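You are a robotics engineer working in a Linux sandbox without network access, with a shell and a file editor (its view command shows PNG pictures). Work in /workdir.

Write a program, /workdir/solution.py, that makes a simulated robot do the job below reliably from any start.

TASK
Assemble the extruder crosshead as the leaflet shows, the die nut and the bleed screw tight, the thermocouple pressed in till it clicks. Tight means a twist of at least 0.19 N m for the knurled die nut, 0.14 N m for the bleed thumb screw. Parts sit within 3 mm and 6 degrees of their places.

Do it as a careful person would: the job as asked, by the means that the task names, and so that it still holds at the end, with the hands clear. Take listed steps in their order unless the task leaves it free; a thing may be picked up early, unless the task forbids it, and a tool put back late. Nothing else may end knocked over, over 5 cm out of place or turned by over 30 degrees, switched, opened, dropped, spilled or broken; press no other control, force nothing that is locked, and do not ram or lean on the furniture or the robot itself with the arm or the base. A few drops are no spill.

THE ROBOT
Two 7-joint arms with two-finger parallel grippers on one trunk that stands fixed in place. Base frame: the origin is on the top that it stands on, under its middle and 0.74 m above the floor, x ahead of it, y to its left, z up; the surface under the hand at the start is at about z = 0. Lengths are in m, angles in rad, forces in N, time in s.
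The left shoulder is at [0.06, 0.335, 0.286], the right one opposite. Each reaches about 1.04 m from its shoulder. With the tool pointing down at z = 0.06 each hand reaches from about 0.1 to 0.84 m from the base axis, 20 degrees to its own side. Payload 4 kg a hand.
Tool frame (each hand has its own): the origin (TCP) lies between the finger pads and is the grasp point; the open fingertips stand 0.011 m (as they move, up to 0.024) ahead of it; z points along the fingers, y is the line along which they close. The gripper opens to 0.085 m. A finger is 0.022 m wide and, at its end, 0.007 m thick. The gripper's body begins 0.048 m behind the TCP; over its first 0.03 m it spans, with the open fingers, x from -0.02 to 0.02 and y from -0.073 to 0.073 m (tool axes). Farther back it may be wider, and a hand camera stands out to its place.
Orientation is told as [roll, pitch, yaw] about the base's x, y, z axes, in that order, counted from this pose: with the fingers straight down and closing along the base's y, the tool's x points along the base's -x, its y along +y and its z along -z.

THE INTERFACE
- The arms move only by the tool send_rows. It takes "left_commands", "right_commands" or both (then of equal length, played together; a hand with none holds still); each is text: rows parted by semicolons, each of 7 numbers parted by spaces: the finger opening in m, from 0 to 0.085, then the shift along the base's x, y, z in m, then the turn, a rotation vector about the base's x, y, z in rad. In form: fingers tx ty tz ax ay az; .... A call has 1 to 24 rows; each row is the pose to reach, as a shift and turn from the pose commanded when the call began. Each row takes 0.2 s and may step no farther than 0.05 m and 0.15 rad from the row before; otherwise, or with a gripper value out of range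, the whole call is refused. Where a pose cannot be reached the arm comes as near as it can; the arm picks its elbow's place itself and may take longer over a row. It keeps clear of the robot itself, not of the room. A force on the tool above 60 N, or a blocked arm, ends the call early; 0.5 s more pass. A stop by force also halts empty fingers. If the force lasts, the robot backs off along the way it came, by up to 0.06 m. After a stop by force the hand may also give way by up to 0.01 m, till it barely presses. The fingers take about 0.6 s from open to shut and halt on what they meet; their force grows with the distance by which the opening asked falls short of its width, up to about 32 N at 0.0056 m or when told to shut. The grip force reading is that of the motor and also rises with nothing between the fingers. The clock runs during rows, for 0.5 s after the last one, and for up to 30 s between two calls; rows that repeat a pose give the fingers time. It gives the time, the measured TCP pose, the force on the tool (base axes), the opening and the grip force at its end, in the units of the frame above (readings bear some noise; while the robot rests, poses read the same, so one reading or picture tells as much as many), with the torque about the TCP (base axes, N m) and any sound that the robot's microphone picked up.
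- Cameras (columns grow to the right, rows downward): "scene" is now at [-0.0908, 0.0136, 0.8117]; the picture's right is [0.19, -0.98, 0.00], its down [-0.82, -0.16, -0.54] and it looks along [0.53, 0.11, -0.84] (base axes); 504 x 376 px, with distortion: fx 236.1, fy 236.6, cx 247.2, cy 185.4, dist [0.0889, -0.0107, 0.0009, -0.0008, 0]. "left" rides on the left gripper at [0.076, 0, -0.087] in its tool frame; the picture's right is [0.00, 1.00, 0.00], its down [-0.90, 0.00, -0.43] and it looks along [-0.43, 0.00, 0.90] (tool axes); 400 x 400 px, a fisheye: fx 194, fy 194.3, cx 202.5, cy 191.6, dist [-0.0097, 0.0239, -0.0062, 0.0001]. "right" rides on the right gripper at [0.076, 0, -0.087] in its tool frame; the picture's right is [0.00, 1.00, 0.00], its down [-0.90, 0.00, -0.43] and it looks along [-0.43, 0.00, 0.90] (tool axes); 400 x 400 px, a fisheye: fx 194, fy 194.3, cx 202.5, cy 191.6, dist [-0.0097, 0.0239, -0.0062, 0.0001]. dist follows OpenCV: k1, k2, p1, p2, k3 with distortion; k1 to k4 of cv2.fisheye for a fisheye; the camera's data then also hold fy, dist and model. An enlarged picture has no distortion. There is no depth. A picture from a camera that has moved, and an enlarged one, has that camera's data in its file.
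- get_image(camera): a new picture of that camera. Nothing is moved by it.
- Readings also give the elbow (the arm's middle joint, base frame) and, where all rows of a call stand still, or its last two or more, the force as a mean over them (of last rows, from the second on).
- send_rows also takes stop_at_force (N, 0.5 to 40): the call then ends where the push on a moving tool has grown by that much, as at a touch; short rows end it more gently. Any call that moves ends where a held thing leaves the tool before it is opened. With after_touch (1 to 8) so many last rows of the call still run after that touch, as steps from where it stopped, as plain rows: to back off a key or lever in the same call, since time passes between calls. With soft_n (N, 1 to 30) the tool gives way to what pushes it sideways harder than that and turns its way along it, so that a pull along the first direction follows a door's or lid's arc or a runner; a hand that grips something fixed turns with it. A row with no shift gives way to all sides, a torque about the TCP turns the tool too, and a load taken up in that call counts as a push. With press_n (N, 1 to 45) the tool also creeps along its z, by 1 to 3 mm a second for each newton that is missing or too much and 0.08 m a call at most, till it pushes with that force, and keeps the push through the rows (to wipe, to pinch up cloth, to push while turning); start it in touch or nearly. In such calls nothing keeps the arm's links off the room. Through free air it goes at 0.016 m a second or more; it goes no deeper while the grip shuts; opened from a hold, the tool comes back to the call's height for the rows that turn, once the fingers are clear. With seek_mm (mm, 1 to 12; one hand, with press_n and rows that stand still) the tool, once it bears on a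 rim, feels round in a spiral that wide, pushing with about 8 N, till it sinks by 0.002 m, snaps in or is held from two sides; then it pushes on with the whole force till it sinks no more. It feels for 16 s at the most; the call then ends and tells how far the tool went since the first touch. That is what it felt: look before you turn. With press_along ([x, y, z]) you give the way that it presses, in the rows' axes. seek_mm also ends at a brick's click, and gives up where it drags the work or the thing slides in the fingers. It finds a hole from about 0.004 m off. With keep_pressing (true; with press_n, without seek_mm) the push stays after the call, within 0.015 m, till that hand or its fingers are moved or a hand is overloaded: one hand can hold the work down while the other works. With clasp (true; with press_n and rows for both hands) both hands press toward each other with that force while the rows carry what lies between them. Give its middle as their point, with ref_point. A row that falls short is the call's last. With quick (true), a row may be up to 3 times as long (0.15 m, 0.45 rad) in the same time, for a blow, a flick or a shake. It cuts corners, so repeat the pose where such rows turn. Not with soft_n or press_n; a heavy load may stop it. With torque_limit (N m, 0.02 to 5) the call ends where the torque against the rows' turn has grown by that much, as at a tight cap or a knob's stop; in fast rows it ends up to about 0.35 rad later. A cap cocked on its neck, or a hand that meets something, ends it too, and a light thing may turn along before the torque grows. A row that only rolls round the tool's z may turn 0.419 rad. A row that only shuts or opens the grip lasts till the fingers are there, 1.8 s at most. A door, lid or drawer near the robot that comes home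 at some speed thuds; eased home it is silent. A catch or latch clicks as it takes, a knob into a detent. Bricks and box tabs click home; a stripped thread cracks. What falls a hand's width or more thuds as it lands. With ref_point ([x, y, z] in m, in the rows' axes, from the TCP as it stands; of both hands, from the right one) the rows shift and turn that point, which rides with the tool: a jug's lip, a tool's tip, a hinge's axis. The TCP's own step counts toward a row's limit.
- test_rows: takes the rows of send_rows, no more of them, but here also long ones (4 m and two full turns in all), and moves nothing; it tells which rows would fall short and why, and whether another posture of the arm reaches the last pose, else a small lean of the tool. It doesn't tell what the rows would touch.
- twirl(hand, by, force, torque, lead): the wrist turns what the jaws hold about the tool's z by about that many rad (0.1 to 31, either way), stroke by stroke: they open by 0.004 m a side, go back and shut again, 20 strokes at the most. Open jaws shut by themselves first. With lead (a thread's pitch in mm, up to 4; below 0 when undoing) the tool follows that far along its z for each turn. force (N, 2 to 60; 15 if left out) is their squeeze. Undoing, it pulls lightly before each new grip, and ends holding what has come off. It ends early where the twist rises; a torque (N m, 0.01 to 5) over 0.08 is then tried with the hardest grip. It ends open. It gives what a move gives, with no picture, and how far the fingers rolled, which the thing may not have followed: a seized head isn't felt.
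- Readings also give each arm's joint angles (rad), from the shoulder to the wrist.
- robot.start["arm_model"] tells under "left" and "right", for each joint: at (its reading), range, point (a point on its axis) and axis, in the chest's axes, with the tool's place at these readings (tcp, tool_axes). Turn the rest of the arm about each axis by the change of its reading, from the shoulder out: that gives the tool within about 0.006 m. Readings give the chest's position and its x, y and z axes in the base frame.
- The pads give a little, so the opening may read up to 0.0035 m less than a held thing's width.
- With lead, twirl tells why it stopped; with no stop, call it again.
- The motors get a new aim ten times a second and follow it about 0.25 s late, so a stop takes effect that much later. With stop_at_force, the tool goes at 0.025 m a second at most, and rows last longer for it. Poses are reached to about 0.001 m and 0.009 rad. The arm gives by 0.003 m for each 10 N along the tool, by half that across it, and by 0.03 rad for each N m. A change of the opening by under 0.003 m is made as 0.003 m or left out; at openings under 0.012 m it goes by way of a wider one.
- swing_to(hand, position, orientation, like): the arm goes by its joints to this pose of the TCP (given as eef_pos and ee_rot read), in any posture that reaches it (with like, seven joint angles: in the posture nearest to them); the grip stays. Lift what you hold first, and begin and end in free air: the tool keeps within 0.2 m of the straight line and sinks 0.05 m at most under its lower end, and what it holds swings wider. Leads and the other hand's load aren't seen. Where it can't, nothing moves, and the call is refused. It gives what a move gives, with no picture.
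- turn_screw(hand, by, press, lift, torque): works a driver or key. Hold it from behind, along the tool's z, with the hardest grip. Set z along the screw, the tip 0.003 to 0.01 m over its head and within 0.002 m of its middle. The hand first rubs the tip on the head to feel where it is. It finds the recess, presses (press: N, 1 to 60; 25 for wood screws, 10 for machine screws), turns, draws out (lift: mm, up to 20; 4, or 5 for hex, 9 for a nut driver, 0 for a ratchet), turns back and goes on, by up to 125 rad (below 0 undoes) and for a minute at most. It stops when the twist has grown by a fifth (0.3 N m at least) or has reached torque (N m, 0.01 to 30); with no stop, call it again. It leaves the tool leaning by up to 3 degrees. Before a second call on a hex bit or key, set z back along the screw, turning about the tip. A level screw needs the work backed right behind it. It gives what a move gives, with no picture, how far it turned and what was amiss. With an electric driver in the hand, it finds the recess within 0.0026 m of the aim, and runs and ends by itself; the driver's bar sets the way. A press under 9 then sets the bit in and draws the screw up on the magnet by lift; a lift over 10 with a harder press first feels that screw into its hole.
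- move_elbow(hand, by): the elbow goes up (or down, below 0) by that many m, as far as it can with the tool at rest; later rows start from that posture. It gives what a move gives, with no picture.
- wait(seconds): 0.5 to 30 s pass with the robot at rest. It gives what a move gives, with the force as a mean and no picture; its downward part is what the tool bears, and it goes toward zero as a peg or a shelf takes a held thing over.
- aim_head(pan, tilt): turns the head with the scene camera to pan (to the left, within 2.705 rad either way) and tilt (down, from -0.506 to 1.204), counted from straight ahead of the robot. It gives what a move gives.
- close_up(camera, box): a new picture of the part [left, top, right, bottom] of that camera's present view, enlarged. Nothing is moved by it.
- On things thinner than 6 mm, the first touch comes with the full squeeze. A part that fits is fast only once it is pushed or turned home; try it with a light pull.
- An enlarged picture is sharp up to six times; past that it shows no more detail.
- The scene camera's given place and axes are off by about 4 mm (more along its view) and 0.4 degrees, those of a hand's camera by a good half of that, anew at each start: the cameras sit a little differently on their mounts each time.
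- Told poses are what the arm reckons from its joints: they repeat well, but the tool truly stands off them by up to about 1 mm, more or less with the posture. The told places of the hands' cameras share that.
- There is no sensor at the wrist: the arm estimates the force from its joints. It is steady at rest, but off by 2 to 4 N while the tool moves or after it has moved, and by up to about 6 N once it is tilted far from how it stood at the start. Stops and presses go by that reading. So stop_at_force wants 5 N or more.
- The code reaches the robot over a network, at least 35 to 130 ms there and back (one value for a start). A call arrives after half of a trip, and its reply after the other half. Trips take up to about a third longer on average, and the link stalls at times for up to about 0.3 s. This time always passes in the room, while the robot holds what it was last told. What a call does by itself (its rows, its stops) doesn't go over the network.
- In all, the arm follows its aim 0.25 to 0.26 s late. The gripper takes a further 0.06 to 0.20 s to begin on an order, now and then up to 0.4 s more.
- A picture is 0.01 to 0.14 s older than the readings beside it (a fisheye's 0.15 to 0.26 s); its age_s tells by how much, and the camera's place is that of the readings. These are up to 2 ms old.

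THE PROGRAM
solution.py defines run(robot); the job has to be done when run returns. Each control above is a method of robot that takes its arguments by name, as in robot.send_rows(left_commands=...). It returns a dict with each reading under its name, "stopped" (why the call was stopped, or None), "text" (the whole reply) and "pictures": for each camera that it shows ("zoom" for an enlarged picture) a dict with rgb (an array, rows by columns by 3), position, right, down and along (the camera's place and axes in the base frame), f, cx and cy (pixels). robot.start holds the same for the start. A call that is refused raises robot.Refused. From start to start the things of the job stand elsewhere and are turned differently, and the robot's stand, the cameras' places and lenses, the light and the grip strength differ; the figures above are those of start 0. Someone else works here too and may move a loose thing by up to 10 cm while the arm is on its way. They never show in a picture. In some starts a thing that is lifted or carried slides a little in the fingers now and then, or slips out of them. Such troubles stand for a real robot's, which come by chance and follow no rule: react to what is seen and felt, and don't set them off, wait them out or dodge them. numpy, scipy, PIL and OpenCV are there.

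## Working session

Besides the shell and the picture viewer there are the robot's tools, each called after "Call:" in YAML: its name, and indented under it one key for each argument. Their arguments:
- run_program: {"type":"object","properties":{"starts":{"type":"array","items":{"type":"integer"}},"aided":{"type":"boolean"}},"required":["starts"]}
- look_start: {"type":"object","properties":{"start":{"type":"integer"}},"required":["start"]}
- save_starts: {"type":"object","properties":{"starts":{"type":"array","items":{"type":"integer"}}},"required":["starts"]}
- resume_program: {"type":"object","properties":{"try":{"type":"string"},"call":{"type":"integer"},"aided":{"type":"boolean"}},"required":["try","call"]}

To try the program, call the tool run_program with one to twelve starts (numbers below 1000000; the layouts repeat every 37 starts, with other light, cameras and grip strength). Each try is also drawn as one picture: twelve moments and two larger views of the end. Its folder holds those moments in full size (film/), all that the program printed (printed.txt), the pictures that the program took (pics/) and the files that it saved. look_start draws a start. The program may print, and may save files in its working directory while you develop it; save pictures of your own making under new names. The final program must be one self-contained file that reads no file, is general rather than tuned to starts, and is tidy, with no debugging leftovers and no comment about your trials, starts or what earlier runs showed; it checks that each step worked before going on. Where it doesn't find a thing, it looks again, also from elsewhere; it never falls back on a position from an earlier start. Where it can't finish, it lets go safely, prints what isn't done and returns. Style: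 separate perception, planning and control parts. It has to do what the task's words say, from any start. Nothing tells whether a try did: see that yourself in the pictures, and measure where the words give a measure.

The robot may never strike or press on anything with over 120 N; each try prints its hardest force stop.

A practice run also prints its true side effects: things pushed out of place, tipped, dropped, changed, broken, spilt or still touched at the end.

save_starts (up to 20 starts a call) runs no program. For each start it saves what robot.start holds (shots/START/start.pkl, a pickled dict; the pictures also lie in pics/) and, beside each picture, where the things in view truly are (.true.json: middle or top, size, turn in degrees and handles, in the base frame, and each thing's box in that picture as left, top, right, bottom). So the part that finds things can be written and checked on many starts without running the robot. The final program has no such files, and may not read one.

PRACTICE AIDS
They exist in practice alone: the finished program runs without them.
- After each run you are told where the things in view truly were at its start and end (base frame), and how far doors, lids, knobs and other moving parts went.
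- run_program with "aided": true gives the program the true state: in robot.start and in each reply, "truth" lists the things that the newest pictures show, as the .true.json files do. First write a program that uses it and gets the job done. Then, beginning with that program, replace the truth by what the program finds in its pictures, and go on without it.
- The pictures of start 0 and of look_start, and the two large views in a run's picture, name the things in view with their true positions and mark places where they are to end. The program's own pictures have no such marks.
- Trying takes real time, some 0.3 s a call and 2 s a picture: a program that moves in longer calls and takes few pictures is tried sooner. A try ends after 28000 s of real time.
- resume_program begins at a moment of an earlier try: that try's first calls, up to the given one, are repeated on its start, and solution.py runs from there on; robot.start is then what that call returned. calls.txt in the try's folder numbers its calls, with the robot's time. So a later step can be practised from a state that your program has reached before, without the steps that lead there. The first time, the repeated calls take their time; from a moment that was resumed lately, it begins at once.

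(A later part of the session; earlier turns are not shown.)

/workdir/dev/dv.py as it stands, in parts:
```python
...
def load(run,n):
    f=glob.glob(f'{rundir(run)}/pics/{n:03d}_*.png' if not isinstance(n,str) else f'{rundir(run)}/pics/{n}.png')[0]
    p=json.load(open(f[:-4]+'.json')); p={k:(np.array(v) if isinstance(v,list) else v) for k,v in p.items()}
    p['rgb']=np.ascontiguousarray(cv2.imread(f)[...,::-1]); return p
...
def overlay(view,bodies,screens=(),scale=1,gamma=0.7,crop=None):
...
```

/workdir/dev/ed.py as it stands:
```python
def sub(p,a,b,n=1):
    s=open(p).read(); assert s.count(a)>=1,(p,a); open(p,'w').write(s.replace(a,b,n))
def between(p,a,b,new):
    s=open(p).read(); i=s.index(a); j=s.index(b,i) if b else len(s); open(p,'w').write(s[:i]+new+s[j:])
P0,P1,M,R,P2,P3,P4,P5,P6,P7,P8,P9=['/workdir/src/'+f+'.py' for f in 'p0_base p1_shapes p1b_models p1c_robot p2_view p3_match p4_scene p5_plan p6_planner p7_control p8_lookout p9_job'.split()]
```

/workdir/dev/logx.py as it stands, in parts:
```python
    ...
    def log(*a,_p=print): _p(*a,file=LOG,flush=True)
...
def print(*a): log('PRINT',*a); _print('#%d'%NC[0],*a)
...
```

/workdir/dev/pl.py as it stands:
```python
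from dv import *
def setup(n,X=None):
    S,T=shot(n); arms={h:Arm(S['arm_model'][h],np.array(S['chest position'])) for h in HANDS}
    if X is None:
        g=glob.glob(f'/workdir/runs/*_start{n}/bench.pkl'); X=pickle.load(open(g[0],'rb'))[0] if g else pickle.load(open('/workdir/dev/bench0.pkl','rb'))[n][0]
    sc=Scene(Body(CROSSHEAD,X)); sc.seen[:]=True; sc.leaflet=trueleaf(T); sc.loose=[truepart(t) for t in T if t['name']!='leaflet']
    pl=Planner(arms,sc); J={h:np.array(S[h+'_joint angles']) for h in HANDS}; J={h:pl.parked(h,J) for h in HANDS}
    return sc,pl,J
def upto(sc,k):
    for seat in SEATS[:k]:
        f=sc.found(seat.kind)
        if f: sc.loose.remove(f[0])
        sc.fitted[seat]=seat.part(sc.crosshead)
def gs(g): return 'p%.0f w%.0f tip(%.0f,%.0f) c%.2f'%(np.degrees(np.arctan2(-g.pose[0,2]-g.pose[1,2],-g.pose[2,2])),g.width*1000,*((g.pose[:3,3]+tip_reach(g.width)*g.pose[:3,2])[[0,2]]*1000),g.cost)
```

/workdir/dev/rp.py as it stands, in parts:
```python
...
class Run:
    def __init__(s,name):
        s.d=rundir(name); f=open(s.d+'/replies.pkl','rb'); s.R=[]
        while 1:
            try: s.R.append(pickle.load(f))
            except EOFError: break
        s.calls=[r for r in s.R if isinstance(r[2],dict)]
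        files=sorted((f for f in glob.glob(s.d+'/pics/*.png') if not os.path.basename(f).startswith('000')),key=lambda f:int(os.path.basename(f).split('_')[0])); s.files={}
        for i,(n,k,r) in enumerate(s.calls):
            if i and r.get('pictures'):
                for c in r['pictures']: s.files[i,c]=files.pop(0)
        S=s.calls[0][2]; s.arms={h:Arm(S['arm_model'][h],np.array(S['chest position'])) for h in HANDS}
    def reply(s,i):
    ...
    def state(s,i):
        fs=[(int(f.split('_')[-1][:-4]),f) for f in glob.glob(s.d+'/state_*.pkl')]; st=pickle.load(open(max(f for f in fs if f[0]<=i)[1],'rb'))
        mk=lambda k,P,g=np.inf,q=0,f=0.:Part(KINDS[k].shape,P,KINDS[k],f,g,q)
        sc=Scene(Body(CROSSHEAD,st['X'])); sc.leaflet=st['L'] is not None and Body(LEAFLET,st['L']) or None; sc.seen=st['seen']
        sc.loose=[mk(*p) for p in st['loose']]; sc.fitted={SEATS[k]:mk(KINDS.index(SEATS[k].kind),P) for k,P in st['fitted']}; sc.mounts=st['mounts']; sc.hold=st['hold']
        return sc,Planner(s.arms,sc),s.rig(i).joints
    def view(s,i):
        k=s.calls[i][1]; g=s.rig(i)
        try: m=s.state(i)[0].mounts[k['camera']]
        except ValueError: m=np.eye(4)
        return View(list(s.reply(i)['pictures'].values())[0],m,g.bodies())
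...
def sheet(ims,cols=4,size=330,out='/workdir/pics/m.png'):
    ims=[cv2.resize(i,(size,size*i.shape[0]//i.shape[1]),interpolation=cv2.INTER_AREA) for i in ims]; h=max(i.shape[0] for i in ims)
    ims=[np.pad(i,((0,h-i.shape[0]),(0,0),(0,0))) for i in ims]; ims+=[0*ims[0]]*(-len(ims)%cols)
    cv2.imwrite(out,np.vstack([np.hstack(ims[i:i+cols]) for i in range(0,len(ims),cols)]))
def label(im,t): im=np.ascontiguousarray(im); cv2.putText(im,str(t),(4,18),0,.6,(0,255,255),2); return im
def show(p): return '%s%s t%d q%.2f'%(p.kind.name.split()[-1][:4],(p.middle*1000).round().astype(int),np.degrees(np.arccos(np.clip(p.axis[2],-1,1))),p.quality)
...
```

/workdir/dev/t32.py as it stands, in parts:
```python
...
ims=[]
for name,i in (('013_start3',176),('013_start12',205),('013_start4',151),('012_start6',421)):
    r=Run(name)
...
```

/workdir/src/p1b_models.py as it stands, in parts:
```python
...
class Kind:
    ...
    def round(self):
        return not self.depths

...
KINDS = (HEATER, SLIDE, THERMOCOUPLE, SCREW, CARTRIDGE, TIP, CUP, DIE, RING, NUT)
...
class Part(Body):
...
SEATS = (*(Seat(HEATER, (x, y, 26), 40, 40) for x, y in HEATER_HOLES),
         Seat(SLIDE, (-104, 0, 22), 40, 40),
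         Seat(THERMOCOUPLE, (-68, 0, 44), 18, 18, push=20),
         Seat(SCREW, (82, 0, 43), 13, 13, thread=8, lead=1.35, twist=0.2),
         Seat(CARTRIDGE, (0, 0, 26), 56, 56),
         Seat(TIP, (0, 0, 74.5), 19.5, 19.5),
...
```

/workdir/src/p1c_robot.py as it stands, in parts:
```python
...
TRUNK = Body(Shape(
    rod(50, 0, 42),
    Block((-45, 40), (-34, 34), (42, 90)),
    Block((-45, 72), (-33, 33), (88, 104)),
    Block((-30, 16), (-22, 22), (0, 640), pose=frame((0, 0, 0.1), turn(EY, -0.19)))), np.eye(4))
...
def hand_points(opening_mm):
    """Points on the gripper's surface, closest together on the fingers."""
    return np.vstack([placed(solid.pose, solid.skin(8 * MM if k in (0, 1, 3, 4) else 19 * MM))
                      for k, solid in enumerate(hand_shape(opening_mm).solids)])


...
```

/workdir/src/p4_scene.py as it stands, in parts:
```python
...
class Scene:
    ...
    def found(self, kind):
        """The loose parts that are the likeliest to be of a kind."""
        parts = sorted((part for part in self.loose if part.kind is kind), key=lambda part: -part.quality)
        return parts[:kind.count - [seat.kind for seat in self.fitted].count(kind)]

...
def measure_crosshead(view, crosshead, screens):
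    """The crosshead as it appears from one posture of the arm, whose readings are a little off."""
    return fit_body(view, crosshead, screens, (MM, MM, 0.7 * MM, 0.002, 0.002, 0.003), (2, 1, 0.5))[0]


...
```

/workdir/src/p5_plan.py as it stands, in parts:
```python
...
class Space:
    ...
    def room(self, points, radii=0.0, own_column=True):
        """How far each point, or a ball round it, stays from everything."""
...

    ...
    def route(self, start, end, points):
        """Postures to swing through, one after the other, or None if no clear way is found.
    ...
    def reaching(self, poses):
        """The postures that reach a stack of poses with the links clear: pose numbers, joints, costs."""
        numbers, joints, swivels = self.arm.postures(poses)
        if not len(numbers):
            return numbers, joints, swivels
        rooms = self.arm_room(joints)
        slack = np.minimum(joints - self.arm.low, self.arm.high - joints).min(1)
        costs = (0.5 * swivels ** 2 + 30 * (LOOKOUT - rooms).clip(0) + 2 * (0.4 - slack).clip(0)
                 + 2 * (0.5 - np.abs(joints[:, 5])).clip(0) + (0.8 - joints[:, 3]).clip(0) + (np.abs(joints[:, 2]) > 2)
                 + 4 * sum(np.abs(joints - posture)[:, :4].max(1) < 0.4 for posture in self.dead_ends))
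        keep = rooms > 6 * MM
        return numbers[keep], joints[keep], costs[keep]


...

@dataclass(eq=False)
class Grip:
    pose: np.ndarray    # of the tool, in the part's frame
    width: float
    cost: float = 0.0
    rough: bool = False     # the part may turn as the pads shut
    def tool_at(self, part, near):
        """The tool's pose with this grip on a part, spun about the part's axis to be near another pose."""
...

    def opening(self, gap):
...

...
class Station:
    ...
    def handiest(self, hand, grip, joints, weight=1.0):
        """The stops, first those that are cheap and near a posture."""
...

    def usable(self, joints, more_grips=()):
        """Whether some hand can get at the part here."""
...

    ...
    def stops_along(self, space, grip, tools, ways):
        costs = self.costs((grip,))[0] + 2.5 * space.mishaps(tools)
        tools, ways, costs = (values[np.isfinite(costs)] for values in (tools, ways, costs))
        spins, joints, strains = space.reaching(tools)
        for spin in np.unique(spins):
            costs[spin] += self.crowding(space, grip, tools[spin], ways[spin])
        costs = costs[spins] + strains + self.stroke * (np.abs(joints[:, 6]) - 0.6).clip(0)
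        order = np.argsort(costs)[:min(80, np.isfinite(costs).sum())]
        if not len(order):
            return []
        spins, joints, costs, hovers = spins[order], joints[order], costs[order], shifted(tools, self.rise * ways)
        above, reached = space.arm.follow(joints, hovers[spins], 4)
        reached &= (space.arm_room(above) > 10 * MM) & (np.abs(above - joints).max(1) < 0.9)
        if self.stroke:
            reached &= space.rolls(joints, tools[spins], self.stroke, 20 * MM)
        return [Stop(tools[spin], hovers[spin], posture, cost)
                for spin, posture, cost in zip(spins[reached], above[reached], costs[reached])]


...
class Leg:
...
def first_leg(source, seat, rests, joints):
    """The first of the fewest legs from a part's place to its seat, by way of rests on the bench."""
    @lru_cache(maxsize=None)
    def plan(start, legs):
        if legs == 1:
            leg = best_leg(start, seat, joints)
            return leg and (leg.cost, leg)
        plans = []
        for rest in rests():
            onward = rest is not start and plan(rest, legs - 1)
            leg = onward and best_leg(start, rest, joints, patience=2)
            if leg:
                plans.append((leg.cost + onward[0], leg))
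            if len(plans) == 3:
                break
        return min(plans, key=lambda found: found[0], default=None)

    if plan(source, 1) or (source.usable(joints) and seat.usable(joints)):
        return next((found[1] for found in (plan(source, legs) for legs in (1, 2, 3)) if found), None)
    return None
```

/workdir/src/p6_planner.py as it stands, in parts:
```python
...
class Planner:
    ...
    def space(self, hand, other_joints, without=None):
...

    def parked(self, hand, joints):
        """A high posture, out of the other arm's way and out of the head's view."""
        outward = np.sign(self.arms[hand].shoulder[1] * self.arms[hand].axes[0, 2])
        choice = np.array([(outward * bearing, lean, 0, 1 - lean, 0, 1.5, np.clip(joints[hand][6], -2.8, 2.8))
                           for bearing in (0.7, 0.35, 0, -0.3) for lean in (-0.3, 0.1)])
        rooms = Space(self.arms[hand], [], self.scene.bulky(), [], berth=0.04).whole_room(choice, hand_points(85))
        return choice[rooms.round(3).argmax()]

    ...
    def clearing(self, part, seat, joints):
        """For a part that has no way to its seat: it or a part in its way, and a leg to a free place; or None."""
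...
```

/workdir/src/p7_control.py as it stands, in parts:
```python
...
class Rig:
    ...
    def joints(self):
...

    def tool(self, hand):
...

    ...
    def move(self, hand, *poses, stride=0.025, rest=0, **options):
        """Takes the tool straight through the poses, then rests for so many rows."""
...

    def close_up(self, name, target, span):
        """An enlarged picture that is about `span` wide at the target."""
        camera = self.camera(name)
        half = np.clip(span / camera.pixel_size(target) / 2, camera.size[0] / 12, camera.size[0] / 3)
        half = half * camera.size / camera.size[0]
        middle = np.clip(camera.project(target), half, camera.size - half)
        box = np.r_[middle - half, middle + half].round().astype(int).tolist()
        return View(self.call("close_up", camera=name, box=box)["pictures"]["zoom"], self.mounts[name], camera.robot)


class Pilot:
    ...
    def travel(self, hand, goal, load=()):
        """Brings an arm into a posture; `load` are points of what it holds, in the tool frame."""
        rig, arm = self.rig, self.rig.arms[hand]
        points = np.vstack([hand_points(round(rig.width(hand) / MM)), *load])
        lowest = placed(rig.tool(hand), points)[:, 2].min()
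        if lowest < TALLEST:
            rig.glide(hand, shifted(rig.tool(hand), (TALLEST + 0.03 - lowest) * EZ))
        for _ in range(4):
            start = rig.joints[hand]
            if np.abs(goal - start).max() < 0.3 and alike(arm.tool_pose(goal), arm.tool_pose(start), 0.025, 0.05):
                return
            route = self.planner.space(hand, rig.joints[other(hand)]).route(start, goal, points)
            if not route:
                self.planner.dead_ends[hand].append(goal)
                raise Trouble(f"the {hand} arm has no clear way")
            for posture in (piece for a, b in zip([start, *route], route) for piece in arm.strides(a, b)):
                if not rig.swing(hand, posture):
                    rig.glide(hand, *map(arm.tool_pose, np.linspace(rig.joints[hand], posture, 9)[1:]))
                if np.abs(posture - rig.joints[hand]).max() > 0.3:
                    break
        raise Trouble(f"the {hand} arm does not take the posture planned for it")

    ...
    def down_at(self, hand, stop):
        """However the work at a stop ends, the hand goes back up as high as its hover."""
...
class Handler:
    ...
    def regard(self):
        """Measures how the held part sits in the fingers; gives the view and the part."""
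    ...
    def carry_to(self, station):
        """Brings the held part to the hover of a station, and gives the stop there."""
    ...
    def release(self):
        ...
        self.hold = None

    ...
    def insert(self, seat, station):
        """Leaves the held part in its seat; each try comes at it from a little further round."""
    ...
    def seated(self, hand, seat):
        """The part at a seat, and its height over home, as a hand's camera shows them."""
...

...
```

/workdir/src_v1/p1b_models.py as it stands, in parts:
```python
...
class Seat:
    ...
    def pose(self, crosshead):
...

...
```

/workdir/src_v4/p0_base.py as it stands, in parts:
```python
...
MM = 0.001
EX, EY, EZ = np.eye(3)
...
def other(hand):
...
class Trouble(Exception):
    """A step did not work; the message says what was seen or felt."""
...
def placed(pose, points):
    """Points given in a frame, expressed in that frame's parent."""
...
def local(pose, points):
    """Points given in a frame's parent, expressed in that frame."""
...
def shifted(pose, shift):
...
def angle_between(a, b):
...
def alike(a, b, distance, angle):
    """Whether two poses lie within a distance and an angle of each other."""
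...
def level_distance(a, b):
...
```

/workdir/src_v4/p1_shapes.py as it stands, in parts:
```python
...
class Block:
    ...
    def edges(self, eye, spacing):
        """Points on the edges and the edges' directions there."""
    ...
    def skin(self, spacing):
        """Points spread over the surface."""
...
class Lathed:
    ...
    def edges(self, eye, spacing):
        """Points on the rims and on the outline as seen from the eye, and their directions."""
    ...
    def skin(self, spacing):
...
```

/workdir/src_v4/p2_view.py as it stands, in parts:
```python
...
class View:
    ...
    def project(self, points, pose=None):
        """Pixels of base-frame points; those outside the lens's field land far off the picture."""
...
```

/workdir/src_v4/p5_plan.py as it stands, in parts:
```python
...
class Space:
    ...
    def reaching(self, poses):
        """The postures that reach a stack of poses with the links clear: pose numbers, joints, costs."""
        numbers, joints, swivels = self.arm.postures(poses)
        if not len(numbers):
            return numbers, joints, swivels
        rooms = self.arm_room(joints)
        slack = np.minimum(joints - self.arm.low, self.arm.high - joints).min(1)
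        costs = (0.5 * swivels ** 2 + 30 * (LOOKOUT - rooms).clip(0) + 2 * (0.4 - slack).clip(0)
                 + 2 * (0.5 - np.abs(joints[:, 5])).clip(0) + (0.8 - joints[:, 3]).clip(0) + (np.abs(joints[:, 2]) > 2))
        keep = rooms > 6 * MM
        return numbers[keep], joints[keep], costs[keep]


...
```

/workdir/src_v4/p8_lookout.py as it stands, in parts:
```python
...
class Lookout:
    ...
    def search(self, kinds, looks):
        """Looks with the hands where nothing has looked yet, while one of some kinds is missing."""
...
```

```bash
cd /workdir/dev; export OMP_NUM_THREADS=1 OPENBLAS_NUM_THREADS=1; python3 - <<'E'
from ed import *
sub(P5,'''(0.8 - joints[:, 3]).clip(0) + (np.abs(joints[:, 2]) > 2)
                 + 4 * sum(np.abs(joints - posture)[:, :4].max(1) < 0.4 for posture in self.dead_ends))
''','''(0.8 - joints[:, 3]).clip(0) + (np.abs(joints[:, 2]) > 2))
''')
sub(P5,'''        if self.stroke:
            reached &=''','''        costs += 3 * sum(np.abs(above - posture)[:, :4].max(1) < 0.5 for posture in space.dead_ends)
        if self.stroke:
            reached &=''')
between(P5,'    if plan(source, 1) or (source.usable','\n\n\n@dataclass(eq=False)\nclass Outlook' if 0 else None,'''    best = plan(source, 1)
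    if best or (source.usable(joints) and seat.usable(joints)):
        for legs in (2, 3):
            if not best or best[0] > 7 * (legs - 1):
                best = min(filter(None, (best, plan(source, legs))), key=lambda found: found[0], default=None)
    return best and best[1]
''')
sub(P5,'''"""The first of the fewest legs from a part's place to its seat, by way of rests on the bench."""''','''"""The first leg from a part's place to its seat; by way of rests on the bench if one leg is too awkward."""''')
sub(P6,'''        """A high posture, out of the other arm's way and out of the head's view."""
        outward = np.sign(self.arms[hand].shoulder[1] * self.arms[hand].axes[0, 2])
''','''        """A high posture out of the head's view; it leans outward once the other arm has been short of room."""
        outward = np.sign(self.arms[hand].shoulder[1] * self.arms[hand].axes[0, 2])
        leans = (0.4, 0.1, -0.3) if self.dead_ends[other(hand)] else (-0.3, 0.1)
''')
sub(P6,'for lean in (-0.3, 0.1)])','for lean in leans])')
sub(P7,'self.planner.dead_ends[hand].append(goal)','self.planner.dead_ends[hand] += [start, goal]')
E
tail -5 ../src/p5_plan.py; head -5 ../src/p6_planner.py; cat > t42.py <<'E'
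from rp import *
P=pickle.load(open('routes.pkl','rb'))
for i in eval(sys.argv[1]):
    n,k,p,*_=P[i]; sc,pl,J=setup(n); upto(sc,k); seat=SEATS[k]; f=sc.found(seat.kind); sc.loose.remove(f[0]) if f else 0
    p=Part(KINDS[p[0]].shape,p[1],KINDS[p[0]]); sc.loose.append(p); t=time.process_time(); s=''
    for a in range(8):
        leg=pl.leg(p,seat,J) or (c:=pl.clearing(p,seat,J)) and c[1]
        if not leg: s+=' noleg'; break
        h=leg.hand; s+=' %s%.1f%s'%(h[0],leg.cost,'' if leg.target.enclosed else '>'); o=pl.parked(other(h),J)
        if not pl.space(h,o).route(J[h],leg.pick.joints,hand_points(85)): pl.dead_ends[h]+=[J[h],leg.pick.joints]; s+='x'; continue
        st=leg.target.handiest(h,leg.grip,leg.pick.joints)[0]
        if pl.space(h,o,p).route(leg.pick.joints,st.joints,np.vstack([hand_points(leg.grip.opening(0)),local(leg.grip.pose,p.kind.shape.skin(6*MM))])): s+=' OK'; break
        s+=' NOBACK'; pl.dead_ends[h]+=[st.joints,leg.pick.joints]
    print(i,show(p),s,'%.0fs'%(time.process_time()-t),flush=True)
E
timeout 570 python3 t42.py "(8,92,146,160,180,236,238,296,360,442,482,504,556,568,608,610)"
```

```text
    if best or (source.usable(joints) and seat.usable(joints)):
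        for legs in (2, 3):
            if not best or best[0] > 7 * (legs - 1):
                best = min(filter(None, (best, plan(source, legs))), key=lambda found: found[0], default=None)


@dataclass(eq=False)
class Outlook:
    """A place for a hand's camera."""
8 heat[-58 142  33] t0 q0.00  r1.9 OK 6s
92 die[ -39 -331    9] t0 q0.00  l6.1x r6.2 OK 10s
146 tip[  -4 -252   20] t0 q0.00  l3.5> OK 8s
160 heat[-82 340  33] t0 q0.00  r3.7x r3.9 OK 12s
180 die[ 18 199   9] t0 q0.00  r4.3 OK 2s
236 cup[ -65 -214   17] t0 q0.00  l2.8 NOBACK l2.9 OK 14s
238 slid[39 69 37] t0 q0.00  l3.6x l4.0x l4.1 OK 11s
296 cup[  30 -243   17] t0 q0.00  l3.4 OK 9s
360 ther[ -28 -270   26] t0 q0.00  l2.7 NOBACK l3.0x r3.5 OK 27s
442 scre[ 287 -382   16] t0 q0.00  l4.8x l5.1x l6.7x l7.9x l8.1x l8.6x l9.7x l10.9x 75s
482 slid[-98 -76  20] t90 q0.00  l4.1>x l5.3>x l5.8>x l5.8>x l6.3> OK 35s
504 die[-37 -80   9] t0 q0.00  l4.4 OK 2s
556 heat[-48 304  33] t0 q0.00  r3.9x r4.0x r4.1x l4.1 OK 25s
568 slid[-57 298  37] t0 q0.00  r3.4 NOBACK r3.8 OK 21s
608 heat[-78 -80  33] t0 q0.00  l2.5 OK 3s
610 ring[ -67 -208   18] t90 q0.00  l3.5> NOBACK l2.6> OK 20s
```

```bash
cd /workdir/dev; export OMP_NUM_THREADS=1 OPENBLAS_NUM_THREADS=1; python3 - <<'E'
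from rp import *
P=pickle.load(open('routes.pkl','rb')); n,k,p,*_=P[442]; sc,pl,J=setup(n)
print(local(sc.crosshead.pose,p[1][:3,3]),local(sc.leaflet.pose,p[1][:3,3]))
# where are real parts relative to the leaflet and the columns?
rows=[]
for n in range(37):
    sc,pl,J=setup(n)
    for p in sc.loose:
        q=local(sc.leaflet.pose,p.middle); c=min(level_distance(p.middle,b.pose[:3,3]) for b in pl.stands)
        rows.append((n,p.kind.name,q,c,p.middle,local(sc.crosshead.pose,p.middle)))
for r in rows:
    if (abs(r[2][0])<.3 and r[2][1]>-.13) or r[3]<.13 or r[4][0]<.02: print(r[0],r[1],'leaf',r[2][:2].round(2),'stand %.2f'%r[3],r[4][:2].round(2),r[5][:2].round(2))
E
```

```text
[0.256  0.4302 0.    ] [0.2549 0.0974 0.    ]
1 extrusion die leaf [ 0.48 -0.37] stand 0.09 [ 0.05 -0.07] [ 0.41 -0.01]
2 cartridge heater leaf [-0.34 -0.41] stand 0.09 [0.15 0.35] [-0.41 -0.1 ]
2 die cup leaf [ 0.27 -0.42] stand 0.11 [ 0.14 -0.26] [ 0.19 -0.11]
2 thermocouple leaf [ 0.05 -0.45] stand 0.12 [ 0.11 -0.03] [-0.03 -0.14]
3 cartridge heater leaf [ 0.01 -0.49] stand 0.10 [-0.    0.41] [-0.22 -0.2 ]
4 screen slide leaf [-0.28 -0.06] stand 0.72 [ 0.77 -0.22] [-0.23  0.26]
5 cartridge heater leaf [-0.   -0.48] stand 0.12 [0.06 0.1 ] [-0.16 -0.19]
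5 thrust ring leaf [ 0.31 -0.46] stand 0.13 [ 0.05 -0.2 ] [ 0.15 -0.21]
6 cartridge heater leaf [-0.32 -0.49] stand 0.09 [0.04 0.41] [-0.32 -0.18]
6 flow cartridge leaf [ 0.33 -0.29] stand 0.12 [ 0.16 -0.26] [ 0.36 -0.06]
6 die cup leaf [ 0.31 -0.46] stand 0.13 [-0.01 -0.22] [ 0.31 -0.22]
7 cartridge heater leaf [ 0.09 -0.13] stand 0.49 [ 0.5  -0.12] [0.05 0.17]
7 guide tip leaf [-0.11 -0.13] stand 0.67 [ 0.69 -0.11] [-0.15  0.17]
8 guide tip leaf [-0.13 -0.5 ] stand 0.08 [0.08 0.01] [-0.17 -0.18]
8 thrust ring leaf [ 0.24 -0.37] stand 0.10 [ 0.15 -0.37] [ 0.21 -0.1 ]
10 cartridge heater leaf [-0.25 -0.08] stand 0.40 [0.43 0.18] [-0.24  0.19]
10 thrust ring leaf [ 0.16 -0.42] stand 0.11 [ 0.11 -0.23] [ 0.18 -0.13]
10 bleed screw leaf [-0.32 -0.4 ] stand 0.10 [0.12 0.24] [-0.3  -0.13]
11 cartridge heater leaf [-0.09 -0.54] stand 0.10 [0.04 0.09] [-0.16 -0.23]
11 thrust ring leaf [ 0.25 -0.4 ] stand 0.11 [ 0.14 -0.26] [ 0.19 -0.13]
11 thermocouple leaf [-0.03 -0.44] stand 0.13 [0.13 0.03] [-0.09 -0.14]
12 cartridge heater leaf [-0.01 -0.39] stand 0.09 [ 0.03 -0.08] [-0.07 -0.12]
12 cartridge heater leaf [-0.32 -0.31] stand 0.11 [0.12 0.23] [-0.39 -0.03]
12 die cup leaf [ 0.36 -0.4 ] stand 0.13 [ 0.02 -0.45] [ 0.29 -0.13]
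12 extrusion die leaf [ 0.26 -0.27] stand 0.10 [ 0.16 -0.36] [0.2  0.01]
12 bleed screw leaf [-0.07 -0.34] stand 0.09 [ 0.08 -0.02] [-0.14 -0.06]
14 cartridge heater leaf [-0.11 -0.43] stand 0.12 [0.12 0.  ] [-0.07 -0.13]
15 screen slide leaf [-0.14 -0.48] stand 0.08 [0.06 0.41] [-0.16 -0.19]
15 extrusion die leaf [ 0.36 -0.47] stand 0.12 [ 0.07 -0.1 ] [ 0.35 -0.18]
15 thrust ring leaf [ 0.48 -0.42] stand 0.13 [ 0.12 -0.22] [ 0.47 -0.13]
15 thermocouple leaf [-0.24 -0.54] stand 0.19 [-0.    0.51] [-0.26 -0.25]
16 cartridge heater leaf [-0.2  -0.44] stand 0.12 [ 0.1  -0.07] [-0.09 -0.15]
16 cartridge heater leaf [-0.35 -0.43] stand 0.13 [0.1  0.08] [-0.24 -0.14]
16 guide tip leaf [-0.29 -0.07] stand 0.46 [0.46 0.03] [-0.2   0.21]
17 cartridge heater leaf [-0.21 -0.12] stand 0.32 [0.33 0.16] [-0.23  0.07]
17 cartridge heater leaf [-0.32 -0.37] stand 0.09 [0.08 0.24] [-0.31 -0.18]
17 cartridge heater leaf [-0.27  0.02] stand 0.42 [0.47 0.24] [-0.3   0.21]
17 screen slide leaf [-0.27 -0.13] stand 0.28 [0.32 0.22] [-0.29  0.06]
18 cartridge heater leaf [-0.29 -0.1 ] stand 0.40 [0.45 0.23] [-0.24  0.2 ]
19 thrust ring leaf [ 0.29 -0.39] stand 0.13 [0.03 0.12] [ 0.23 -0.12]
19 die nut leaf [ 0.32 -0.22] stand 0.13 [ 0.13 -0.02] [0.27 0.04]
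20 cartridge heater leaf [-0.13 -0.51] stand 0.08 [0.04 0.06] [-0.23 -0.21]
20 die nut leaf [ 0.36 -0.41] stand 0.13 [ 0.15 -0.42] [ 0.26 -0.1 ]
20 thermocouple leaf [-0.08 -0.44] stand 0.11 [0.11 0.02] [-0.18 -0.15]
22 cartridge heater leaf [-0.31 -0.43] stand 0.11 [0.08 0.22] [-0.18 -0.17]
22 die cup leaf [ 0.13 -0.49] stand 0.10 [ 0.07 -0.23] [ 0.27 -0.18]
22 thermocouple leaf [-0.29 -0.12] stand 0.34 [0.39 0.24] [-0.2   0.14]
23 thrust ring leaf [ 0.33 -0.38] stand 0.09 [ 0.15 -0.35] [ 0.24 -0.1 ]
24 cartridge heater leaf [-0.31 -0.34] stand 0.11 [0.17 0.3 ] [-0.31 -0.08]
24 screen slide leaf [-0.24 -0.4 ] stand 0.12 [0.12 0.23] [-0.23 -0.12]
24 thrust ring leaf [ 0.15 -0.57] stand 0.16 [ 0.01 -0.18] [ 0.17 -0.23]
25 screen slide leaf [-0.27 -0.12] stand 0.69 [ 0.7 -0.1] [-0.16  0.15]
26 cartridge heater leaf [-0.11 -0.54] stand 0.12 [0.04 0.11] [-0.18 -0.21]
26 die nut leaf [ 0.29 -0.1 ] stand 0.37 [ 0.43 -0.33] [0.26 0.17]
27 cartridge heater leaf [-0.28 -0.12] stand 0.35 [0.38 0.19] [-0.25  0.13]
27 cartridge heater leaf [-0.4  -0.38] stand 0.09 [0.09 0.25] [-0.31 -0.16]
27 guide tip leaf [-0.48 -0.28] stand 0.12 [0.18 0.35] [-0.41 -0.07]
27 thrust ring leaf [ 0.08 -0.5 ] stand 0.09 [ 0.1  -0.24] [ 0.18 -0.16]
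28 cartridge heater leaf [-0.16 -0.37] stand 0.10 [0.14 0.27] [-0.33 -0.06]
28 cartridge heater leaf [ 0.22 -0.39] stand 0.13 [ 0.06 -0.11] [ 0.05 -0.14]
28 die nut leaf [ 0.53 -0.31] stand 0.11 [ 0.1  -0.43] [ 0.37 -0.1 ]
29 die nut leaf [-0.1  -0.48] stand 0.12 [ 0.04 -0.12] [ 0.06 -0.2 ]
30 flow cartridge leaf [ 0.22 -0.44] stand 0.11 [ 0.09 -0.08] [ 0.12 -0.16]
31 guide tip leaf [-0.27 -0.12] stand 0.77 [ 0.79 -0.08] [-0.25  0.13]
31 thrust ring leaf [ 0.37 -0.3 ] stand 0.13 [ 0.13 -0.01] [0.41 0.06]
32 cartridge heater leaf [-0.23 -0.1 ] stand 0.58 [0.62 0.18] [-0.18  0.21]
34 die cup leaf [ 0.39 -0.41] stand 0.11 [0.02 0.11] [ 0.31 -0.17]
35 cartridge heater leaf [-0.05 -0.4 ] stand 0.12 [0.09 0.07] [-0.03 -0.1 ]
35 die cup leaf [ 0.13 -0.5 ] stand 0.12 [ 0.02 -0.12] [ 0.16 -0.18]
35 thrust ring leaf [ 0.25 -0.51] stand 0.10 [ 0.03 -0.24] [ 0.28 -0.17]
36 cartridge heater leaf [-0.12 -0.36] stand 0.09 [0.09 0.01] [-0.22 -0.11]
36 thrust ring leaf [ 0.11 -0.4 ] stand 0.10 [ 0.07 -0.23] [ 0.01 -0.14]
```

```bash
cd /workdir/dev; export OMP_NUM_THREADS=1 OPENBLAS_NUM_THREADS=1; python3 - <<'E'
from ed import *
between(P7,'    def insert(self','    def seated(self','''    def insert(self, seat, station):
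        """Leaves the held part in its seat."""
        for _ in range(3):
            stop = self.carry_to(station)
            with self.pilot.down_at(self.hold.hand, stop):
                if self.lower(seat, stop):
                    self.feel_home(seat)
                    return self.release()
        raise Trouble(f"the {seat.kind.name} keeps shifting in the fingers")

    def aim(self, seat):
        """The tool's pose that has the held part at home, as both look from here."""
        view, part = self.regard()
        crosshead = measure_crosshead(view, self.scene.crosshead, [part, *self.scene.fitted.values()])
        return self.hold.grip.tool_at(seat.part(crosshead), self.rig.tool(self.hold.hand))

    def lower(self, seat, stop):
        """Lowers the held part till it bears, unless it has shifted too far in the fingers for this stop."""
        for ups, rest in (((seat.clear + 7,), 2), ((seat.clear + 5, -6), 0)):
            self.hold.home = self.aim(seat)
            if not alike(self.hold.home, stop.tool, 8 * MM, 0.07):
                return False
            self.rig.move(self.hold.hand, *(shifted(self.hold.home, up * MM * EZ) for up in ups), rest=rest,
                          stop_at_force=8)
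        return True

''')
E
for n in 3 12; do grep -n "PRINT\|update.*\(ther\|+ \['\)\|stopped in\|=====" ../runs/013_start$n/log.txt | sed -n '/thermo/,$p' | grep -v "as was asked" | cut -c1-210 | head -26; echo; done; grep -B3 -A3 "60 N\|force on the tool \(is\|was\|rose\|above\)" ../runs/013_start12/log.txt | cut -c1-200 | head -20
```

```text
258:===== thermocouple #162 cpu 81s mem 187MB
292:      | stopped in row 3 (right hand): it sank and bears again, or is held from two sides; the commanded pose is now the measured one
315:PRINT Fitting the thermocouple: it does not sit in its place.
345:    update 12.6s - ['die[203  53   9] t180 q1.89'] + ['die[195  45   9] t0 q1.90', 'die[253 269  10] t103 q0.76']
353:    update 2.3s - [] + ['cup[-78  22  19] t90 q1.21']
417:    update 19.1s - [] + ['cup[-73 -22  19] t90 q1.60', 'cup[140  33  17] t0 q2.03', 'die[121 299  10] t103 q0.80']
434:    update 1.3s - [] + ['scre[ 82 578  16] t0 q2.30']
445:    update 3.0s - [] + ['cup[-69  33  19] t90 q1.38', 'cup[-64  72  19] t90 q1.32']
454:    update 7.0s - [] + ['nut[435  73  32] t180 q2.26', 'nut[382  83  32] t180 q2.21', 'nut[ 376 -295   32] t180 q2.34', 'nut[ 323 -277   32] t180 q2.32']
465:    update 7.1s - [] + ['nut[511 687  32] t180 q2.20', 'nut[476 577  32] t180 q1.41', 'nut[547 562  27] t90 q1.56']
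471:    update 4.6s - [] + ['cup[172 117  27] t90 q1.77']
503:PRINT Fitting the thermocouple: it is nowhere to be seen.
514:    update 9.5s - ['die[121 299  10] t103 q0.80'] + ['nut[ 93 164  31] t0 q2.40', 'cup[141  34  17] t0 q2.26', 'die[195  46   9] t0 q1.87', 'die[253 270  10] t103 q0.70']
562:    update 2.5s - [] + ['nut[584 304  27] t90 q1.73', 'heat[576 246   8] t87 q1.54']
583:    update 6.6s - [] + ['nut[ 95 164  32] t180 q2.35']
587:    update 3.9s - [] + ['cart[598 328  15] t90 q1.78', 'die[279 254  10] t103 q0.65', 'nut[606 256  32] t0 q0.36']
613:    update 2.5s - [] + ['cup[-97  59  19] t90 q1.34', 'cart[-153   30   15] t90 q1.39']
623:    update 9.2s - ['die[279 254  10] t103 q0.65'] + ['nut[517 697  32] t180 q2.14', 'nut[480 566  32] t180 q1.43', 'cart[534 572  34] t180 q1.50', 'cart[357 783  15] t90 q1.24', 'heat[355 589   8] t87 q1.89
635:    update 3.4s - ['heat[355 589   8] t87 q1.89', 'heat[356 419   8] t87 q1.96', 'heat[357 293   8] t87 q1.95'] + ['cup[237 272  27] t90 q1.11']
640:    update 6.3s - [] + ['heat[130 218  33] t0 q0.52', 'die[115 205  10] t103 q0.36']
647:    update 4.4s - ['nut[606 256  32] t0 q0.36'] + ['slid[567 517  26] t180 q1.94', 'nut[492 571  27] t90 q0.39']
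652:PRINT Fitting the thermocouple: it is nowhere to be seen.
662:    update 9.6s - [] + ['nut[ 93 165  31] t0 q2.40', 'cup[141  34  17] t0 q2.27', 'cart[157 -33  34] t0 q2.14', 'die[195  45   9] t0 q1.90', 'die[253 269  10] t103 q0.78']
674:    update 1.7s - [] + ['cup[-77  22  19] t90 q1.30']
717:    update 2.6s - [] + ['nut[516 688  32] t180 q2.21', 'nut[480 584  32] t180 q1.87', 'nut[549 561  27] t90 q1.39', 'cup[235 289  19] t90 q0.39']
727:    update 15.5s - [] + ['ther[192 253  64] t92 q0.43']

244:===== thermocouple #156 cpu 74s mem 200MB
251:    update 8.9s - [] + ['nut[ 265 -144   31] t0 q2.40', 'tip[255 -45  20] t0 q2.47']
294:    update 4.6s - [] + ['nut[-77  -5  31] t180 q0.82', 'cup[-120  -32   19] t90 q1.38', 'cup[-75 -54  19] t90 q1.78', 'die[-117    4   10] t103 q1.15', 'ther[-107   46   26] t0 q0.74', 'die[-129   -9   10] 
300:    update 2.1s - ['cup[-120  -32   19] t90 q1.38', 'die[-117    4   10] t103 q1.15', 'ther[-107   46   26] t0 q0.74', 'die[-129   -9   10] t103 q0.84'] + ['cup[-11 -82  19] t90 q1.37']
301:PRINT Fitting the thermocouple: the thermocouple is no longer where it was.
305:    update 5.4s - ['die[-103   20   10] t103 q1.36'] + ['ther[-106   24    8] t92 q0.73']
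311:    update 5.7s - [] + ['die[-99 -59  10] t103 q0.93']
366:PRINT Fitting the thermocouple: it does not sit in its place.
387:    update 15.2s - ['scre[ 85 -17  15] t0 q2.31', 'cup[-75 -54  19] t90 q1.78', 'cup[-11 -82  19] t90 q1.37', 'die[-99 -59  10] t103 q0.93'] + ['scre[ 85 -19  16] t0 q1.86']
394:    update 6.8s - [] + ['nut[ 266 -144   31] t0 q2.43']
436:    update 2.5s - [] + ['cup[-63 -37  19] t90 q1.48']
498:    update 6.0s - ['cart[ 119 -809   15] t90 q1.66'] + ['nut[ 448 -519   32] t180 q2.26', 'nut[ 398 -351   32] t180 q2.26', 'nut[ 475 -353   32] t180 q1.59', 'cart[ 443 -338   34] t180 q0.95', 'nut[ 390 -71
523:    update 3.8s - [] + ['slid[ 523 -163   20] t90 q1.47', 'die[529 -92  10] t103 q1.41']
538:    update 3.9s - [] + ['cup[ -6 -91  19] t90 q1.53']
556:    update 4.6s - [] + ['cart[ 355 -343   34] t180 q1.99', 'nut[ 318 -700   32] t180 q2.39']
567:PRINT Fitting the thermocouple: it is nowhere to be seen.
577:    update 4.0s - ['cup[ -6 -91  19] t90 q1.53'] + ['nut[ 265 -145   31] t0 q2.41']
583:    update 0.5s - [] + ['cup[  18 -449   17] t0 q2.24']
620:    update 3.0s - [] + ['nut[-77  -4  32] t180 q0.78', 'cup[-78 -55  19] t90 q1.71', 'cart[-124  -26   15] t90 q0.74']
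665:    update 4.4s - ['cart[-124  -26   15] t90 q0.74'] + ['nut[-183   77   27] t90 q1.14']
687:    update 6.0s - [] + ['nut[ 448 -519   32] t180 q2.27', 'nut[ 398 -351   32] t180 q2.21', 'nut[ 266 -144   32] t0 q1.73', 'nut[ 476 -354   32] t180 q1.62', 'cart[ 438 -339   34] t180 q0.95', 'nut[ 389 -71
772:    update 2.3s - [] + ['nut[413 249  32] t180 q2.33', 'nut[392 158  32] t180 q1.69', 'nut[452 157  32] t180 q1.17']
789:PRINT Fitting the thermocouple: it is nowhere to be seen.
802:    update 3.8s - [] + ['nut[ 265 -144   32] t0 q2.40']
808:    update 0.5s - [] + ['cup[  18 -449   17] t0 q2.26']
848:    update 5.0s - [] + ['nut[-158  -57   27] t90 q0.80', 'cup[-91 -50  19] t90 q1.67', 'cup[-114  -85   19] t90 q1.46', 'heat[-199 -152    8] t87 q1.75']
```

```bash
cd /workdir/dev; export OMP_NUM_THREADS=1 OPENBLAS_NUM_THREADS=1; cat > t43.py <<'E'
from rp import *
import re
ims=[]
for name,lines in (('013_start3',(345,353,417,445,454,465)),('013_start12',(294,300,498,523,620,848))):
    r=Run(name); L=open(r.d+'/log.txt').read().split('\n')
    for l in lines:
        i=int(re.search(r'#(\d+)',L[l-2]).group(1)); v=r.view(i); sc,_,_=r.state(i)
        im=overlay(v,[TRUNK,sc.leaflet]+[a.column for a in r.arms.values()],[],1) if 0 else (255*(v.rgb[...,::-1]/255.)**.7).astype(np.uint8).copy()
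        for b,c in [(TRUNK,(0,0,255)),(sc.leaflet,(255,0,0))]+[(a.column,(0,255,255)) for a in r.arms.values()]:
            p,_=b.shape.edges(local(b.pose,v.eye),.004)
            for q in v.project(placed(b.pose,p)):
                if 0<=q[0]<im.shape[1] and 0<=q[1]<im.shape[0]: cv2.circle(im,(int(q[0]),int(q[1])),1,c,-1)
        ims.append(label(im,i))
sheet(ims,4,380)
E
python3 t43.py
```

```text
(no output)
```

View /workdir/pics/m.png

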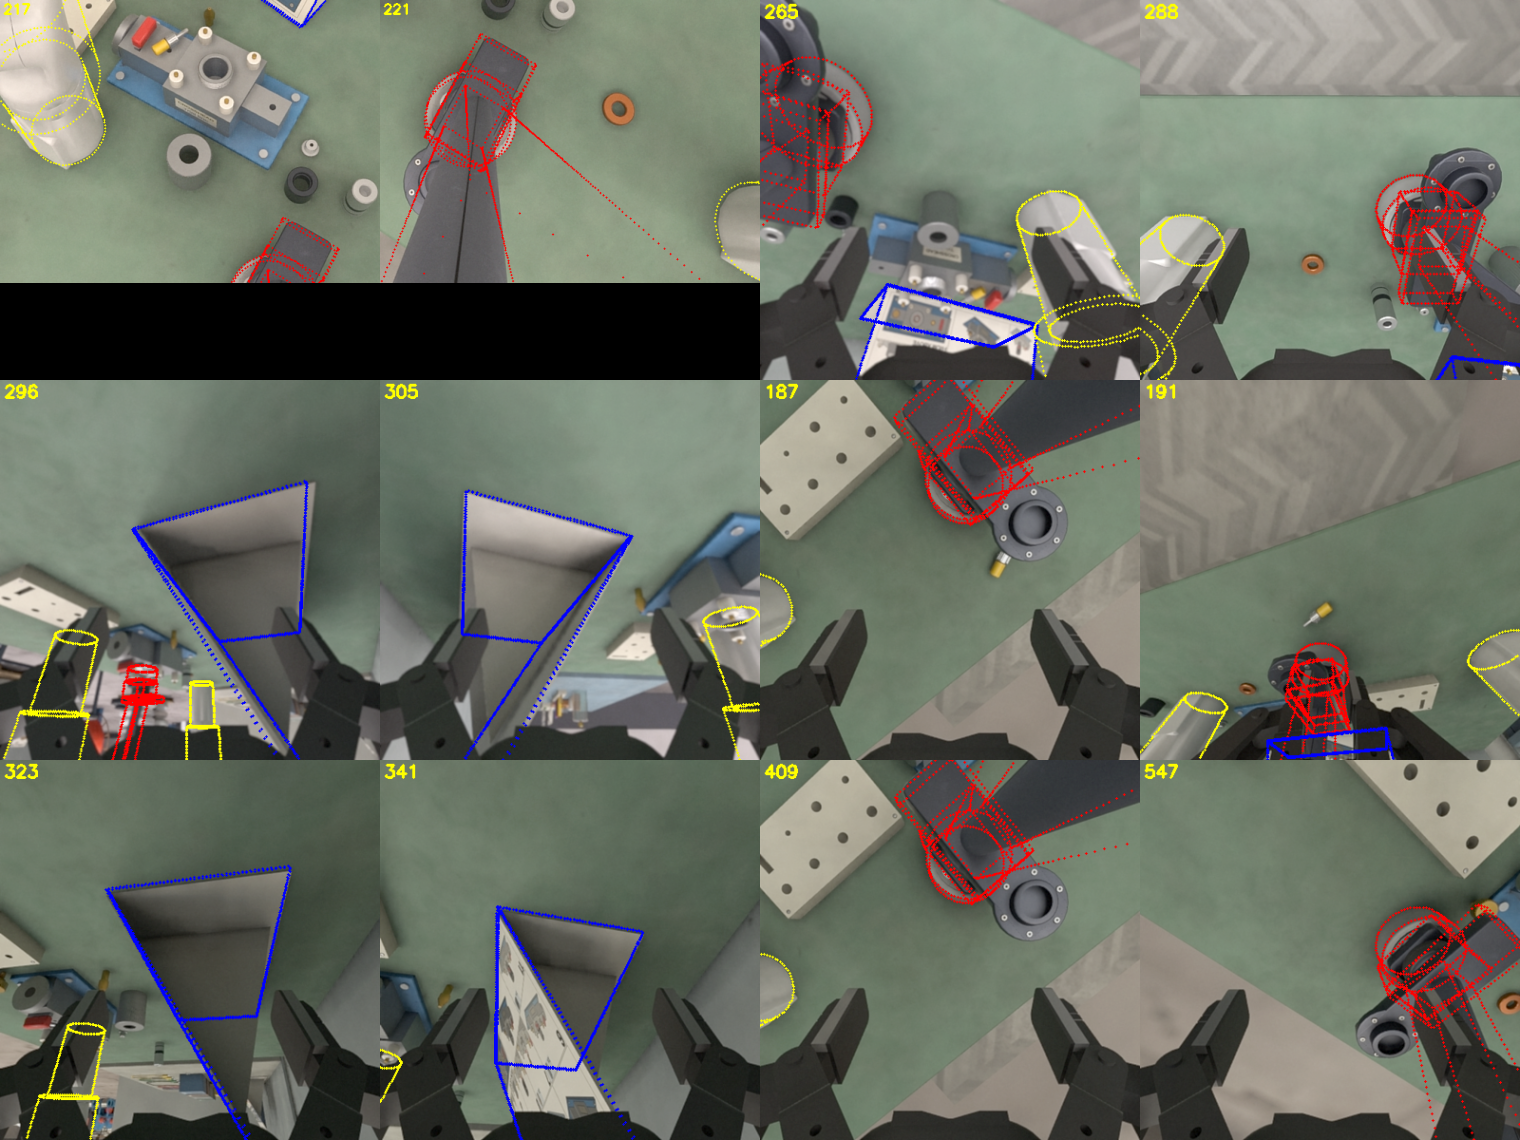

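```bash
cd /workdir/dev; export OMP_NUM_THREADS=1 OPENBLAS_NUM_THREADS=1; cat > t44.py <<'E'
from rp import *
ims=[]; seen=[]
for name in ('013_start3','013_start12'):
    r=Run(name)
    for i,(n,k,_) in enumerate(r.calls):
        if n=='close_up' and k['camera']!='scene':
            P=r.calls[i][2]['pictures']['zoom']; e=np.array(P['position'])
            d=np.array([-.07,0,.15])-e
            if angle_between(d,P['along'])<.75 and np.linalg.norm(d)<.5 and all(np.linalg.norm(e-s)>.07 for s in seen):
                seen.append(e); v=r.view(i); print(name,i,e.round(2))
                im=(255*(v.rgb[...,::-1]/255.)**.6).astype(np.uint8).copy()
                p,_=TRUNK.shape.edges(v.eye,.008)
                for q in v.project(p):
                    if 0<=q[0]<im.shape[1] and 0<=q[1]<im.shape[0]: cv2.circle(im,(int(q[0]),int(q[1])),1,(0,0,255),-1)
                ims.append(label(im,'%s %d'%(name[9:],i)))
print(v.size); sheet(ims[:12],4,400)
E
python3 t44.py; grep -n "force" ../runs/013_start12/log.txt | grep -v "stop_at\|as was asked" | head -5 | cut -c1-250; grep -n "swing_to" ../runs/013_start12/log.txt | awk -F'F ' '{print $0}' | grep -v "F \[ *-\?[0-9]\.[0-9]* *-\?[0-9]\.[0-9]* *-\?[0-9]\.[0-9]* *\]" | head -5 | cut -c1-200
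```

```text
013_start3 137 [0.35 0.22 0.18]
013_start3 156 [0.33 0.29 0.18]
013_start3 246 [-0.07 -0.12  0.33]
013_start3 288 [-0.17 -0.12  0.3 ]
013_start3 391 [0.04 0.02 0.3 ]
013_start3 485 [ 0.14 -0.05  0.26]
013_start3 1114 [-0.15  0.12  0.33]
013_start3 1449 [-0.2   0.19  0.26]
013_start3 1538 [-0.02 -0.2   0.3 ]
013_start12 52 [ 0.01 -0.16  0.26]
013_start12 187 [-0.05  0.07  0.33]
013_start12 191 [-0.2   0.07  0.22]
013_start12 194 [-0.29  0.11  0.25]
013_start12 198 [-0.12  0.06  0.24]
013_start12 215 [ 0.26 -0.16  0.19]
013_start12 293 [ 0.27 -0.19  0.34]
013_start12 445 [ 0.09 -0.16  0.26]
013_start12 494 [0.12 0.13 0.2 ]
013_start12 547 [0.03 0.17 0.3 ]
013_start12 645 [ 0.27 -0.08  0.26]
013_start12 786 [-0.31 -0.1   0.26]
013_start12 1292 [-0.19 -0.2   0.26]
013_start12 1340 [-0.23  0.28  0.3 ]
013_start12 1633 [0.19 0.01 0.3 ]
[400 400]
707:      | stopped (left hand): the force on the tool passed its limit at 67 N (the readings are from after the stop) (hand on the robot's body); the commanded pose is now the measured one
288:  #182 swing_to left REFUSED swing_to was refused: it found no way there; nothing moved [ 0.3  -0.6  -0.75  0.99  0.38  1.4  -1.2 ] [ 0.36 -0.84 -0.97  1.25  0.81  1.46 -1.06]
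324:  #207 swing_to left REFUSED swing_to was refused: it found no way there; nothing moved [ 2.05 -0.45 -0.65  1.53 -1.92 -0.17  1.49] [ 1.66 -0.54  0.69  1.27 -1.61  0.78  0.48]
327:  #209 swing_to left REFUSED swing_to was refused: it found no way there; nothing moved [ 2.73 -0.86  0.15  1.26 -1.89 -0.47  1.84] [ 2.1  -0.41  0.3   1.19 -1.41 -0.04  1.27]
329:  #210 swing_to left REFUSED swing_to was refused: it found no way there; nothing moved [ 2.31 -0.44  0.33  1.19 -1.36 -0.15  1.36] [ 1.48  0.04  0.46  1.11 -0.94  0.39  0.7 ]
510:  #333 swing_to left REFUSED swing_to was refused: it found no way there; nothing moved [ 1.22 -0.42 -1.03  1.12 -0.04  0.2  -0.9 ] [ 0.99 -0.4  -0.67  1.21  0.31  0.44 -0.82]
```

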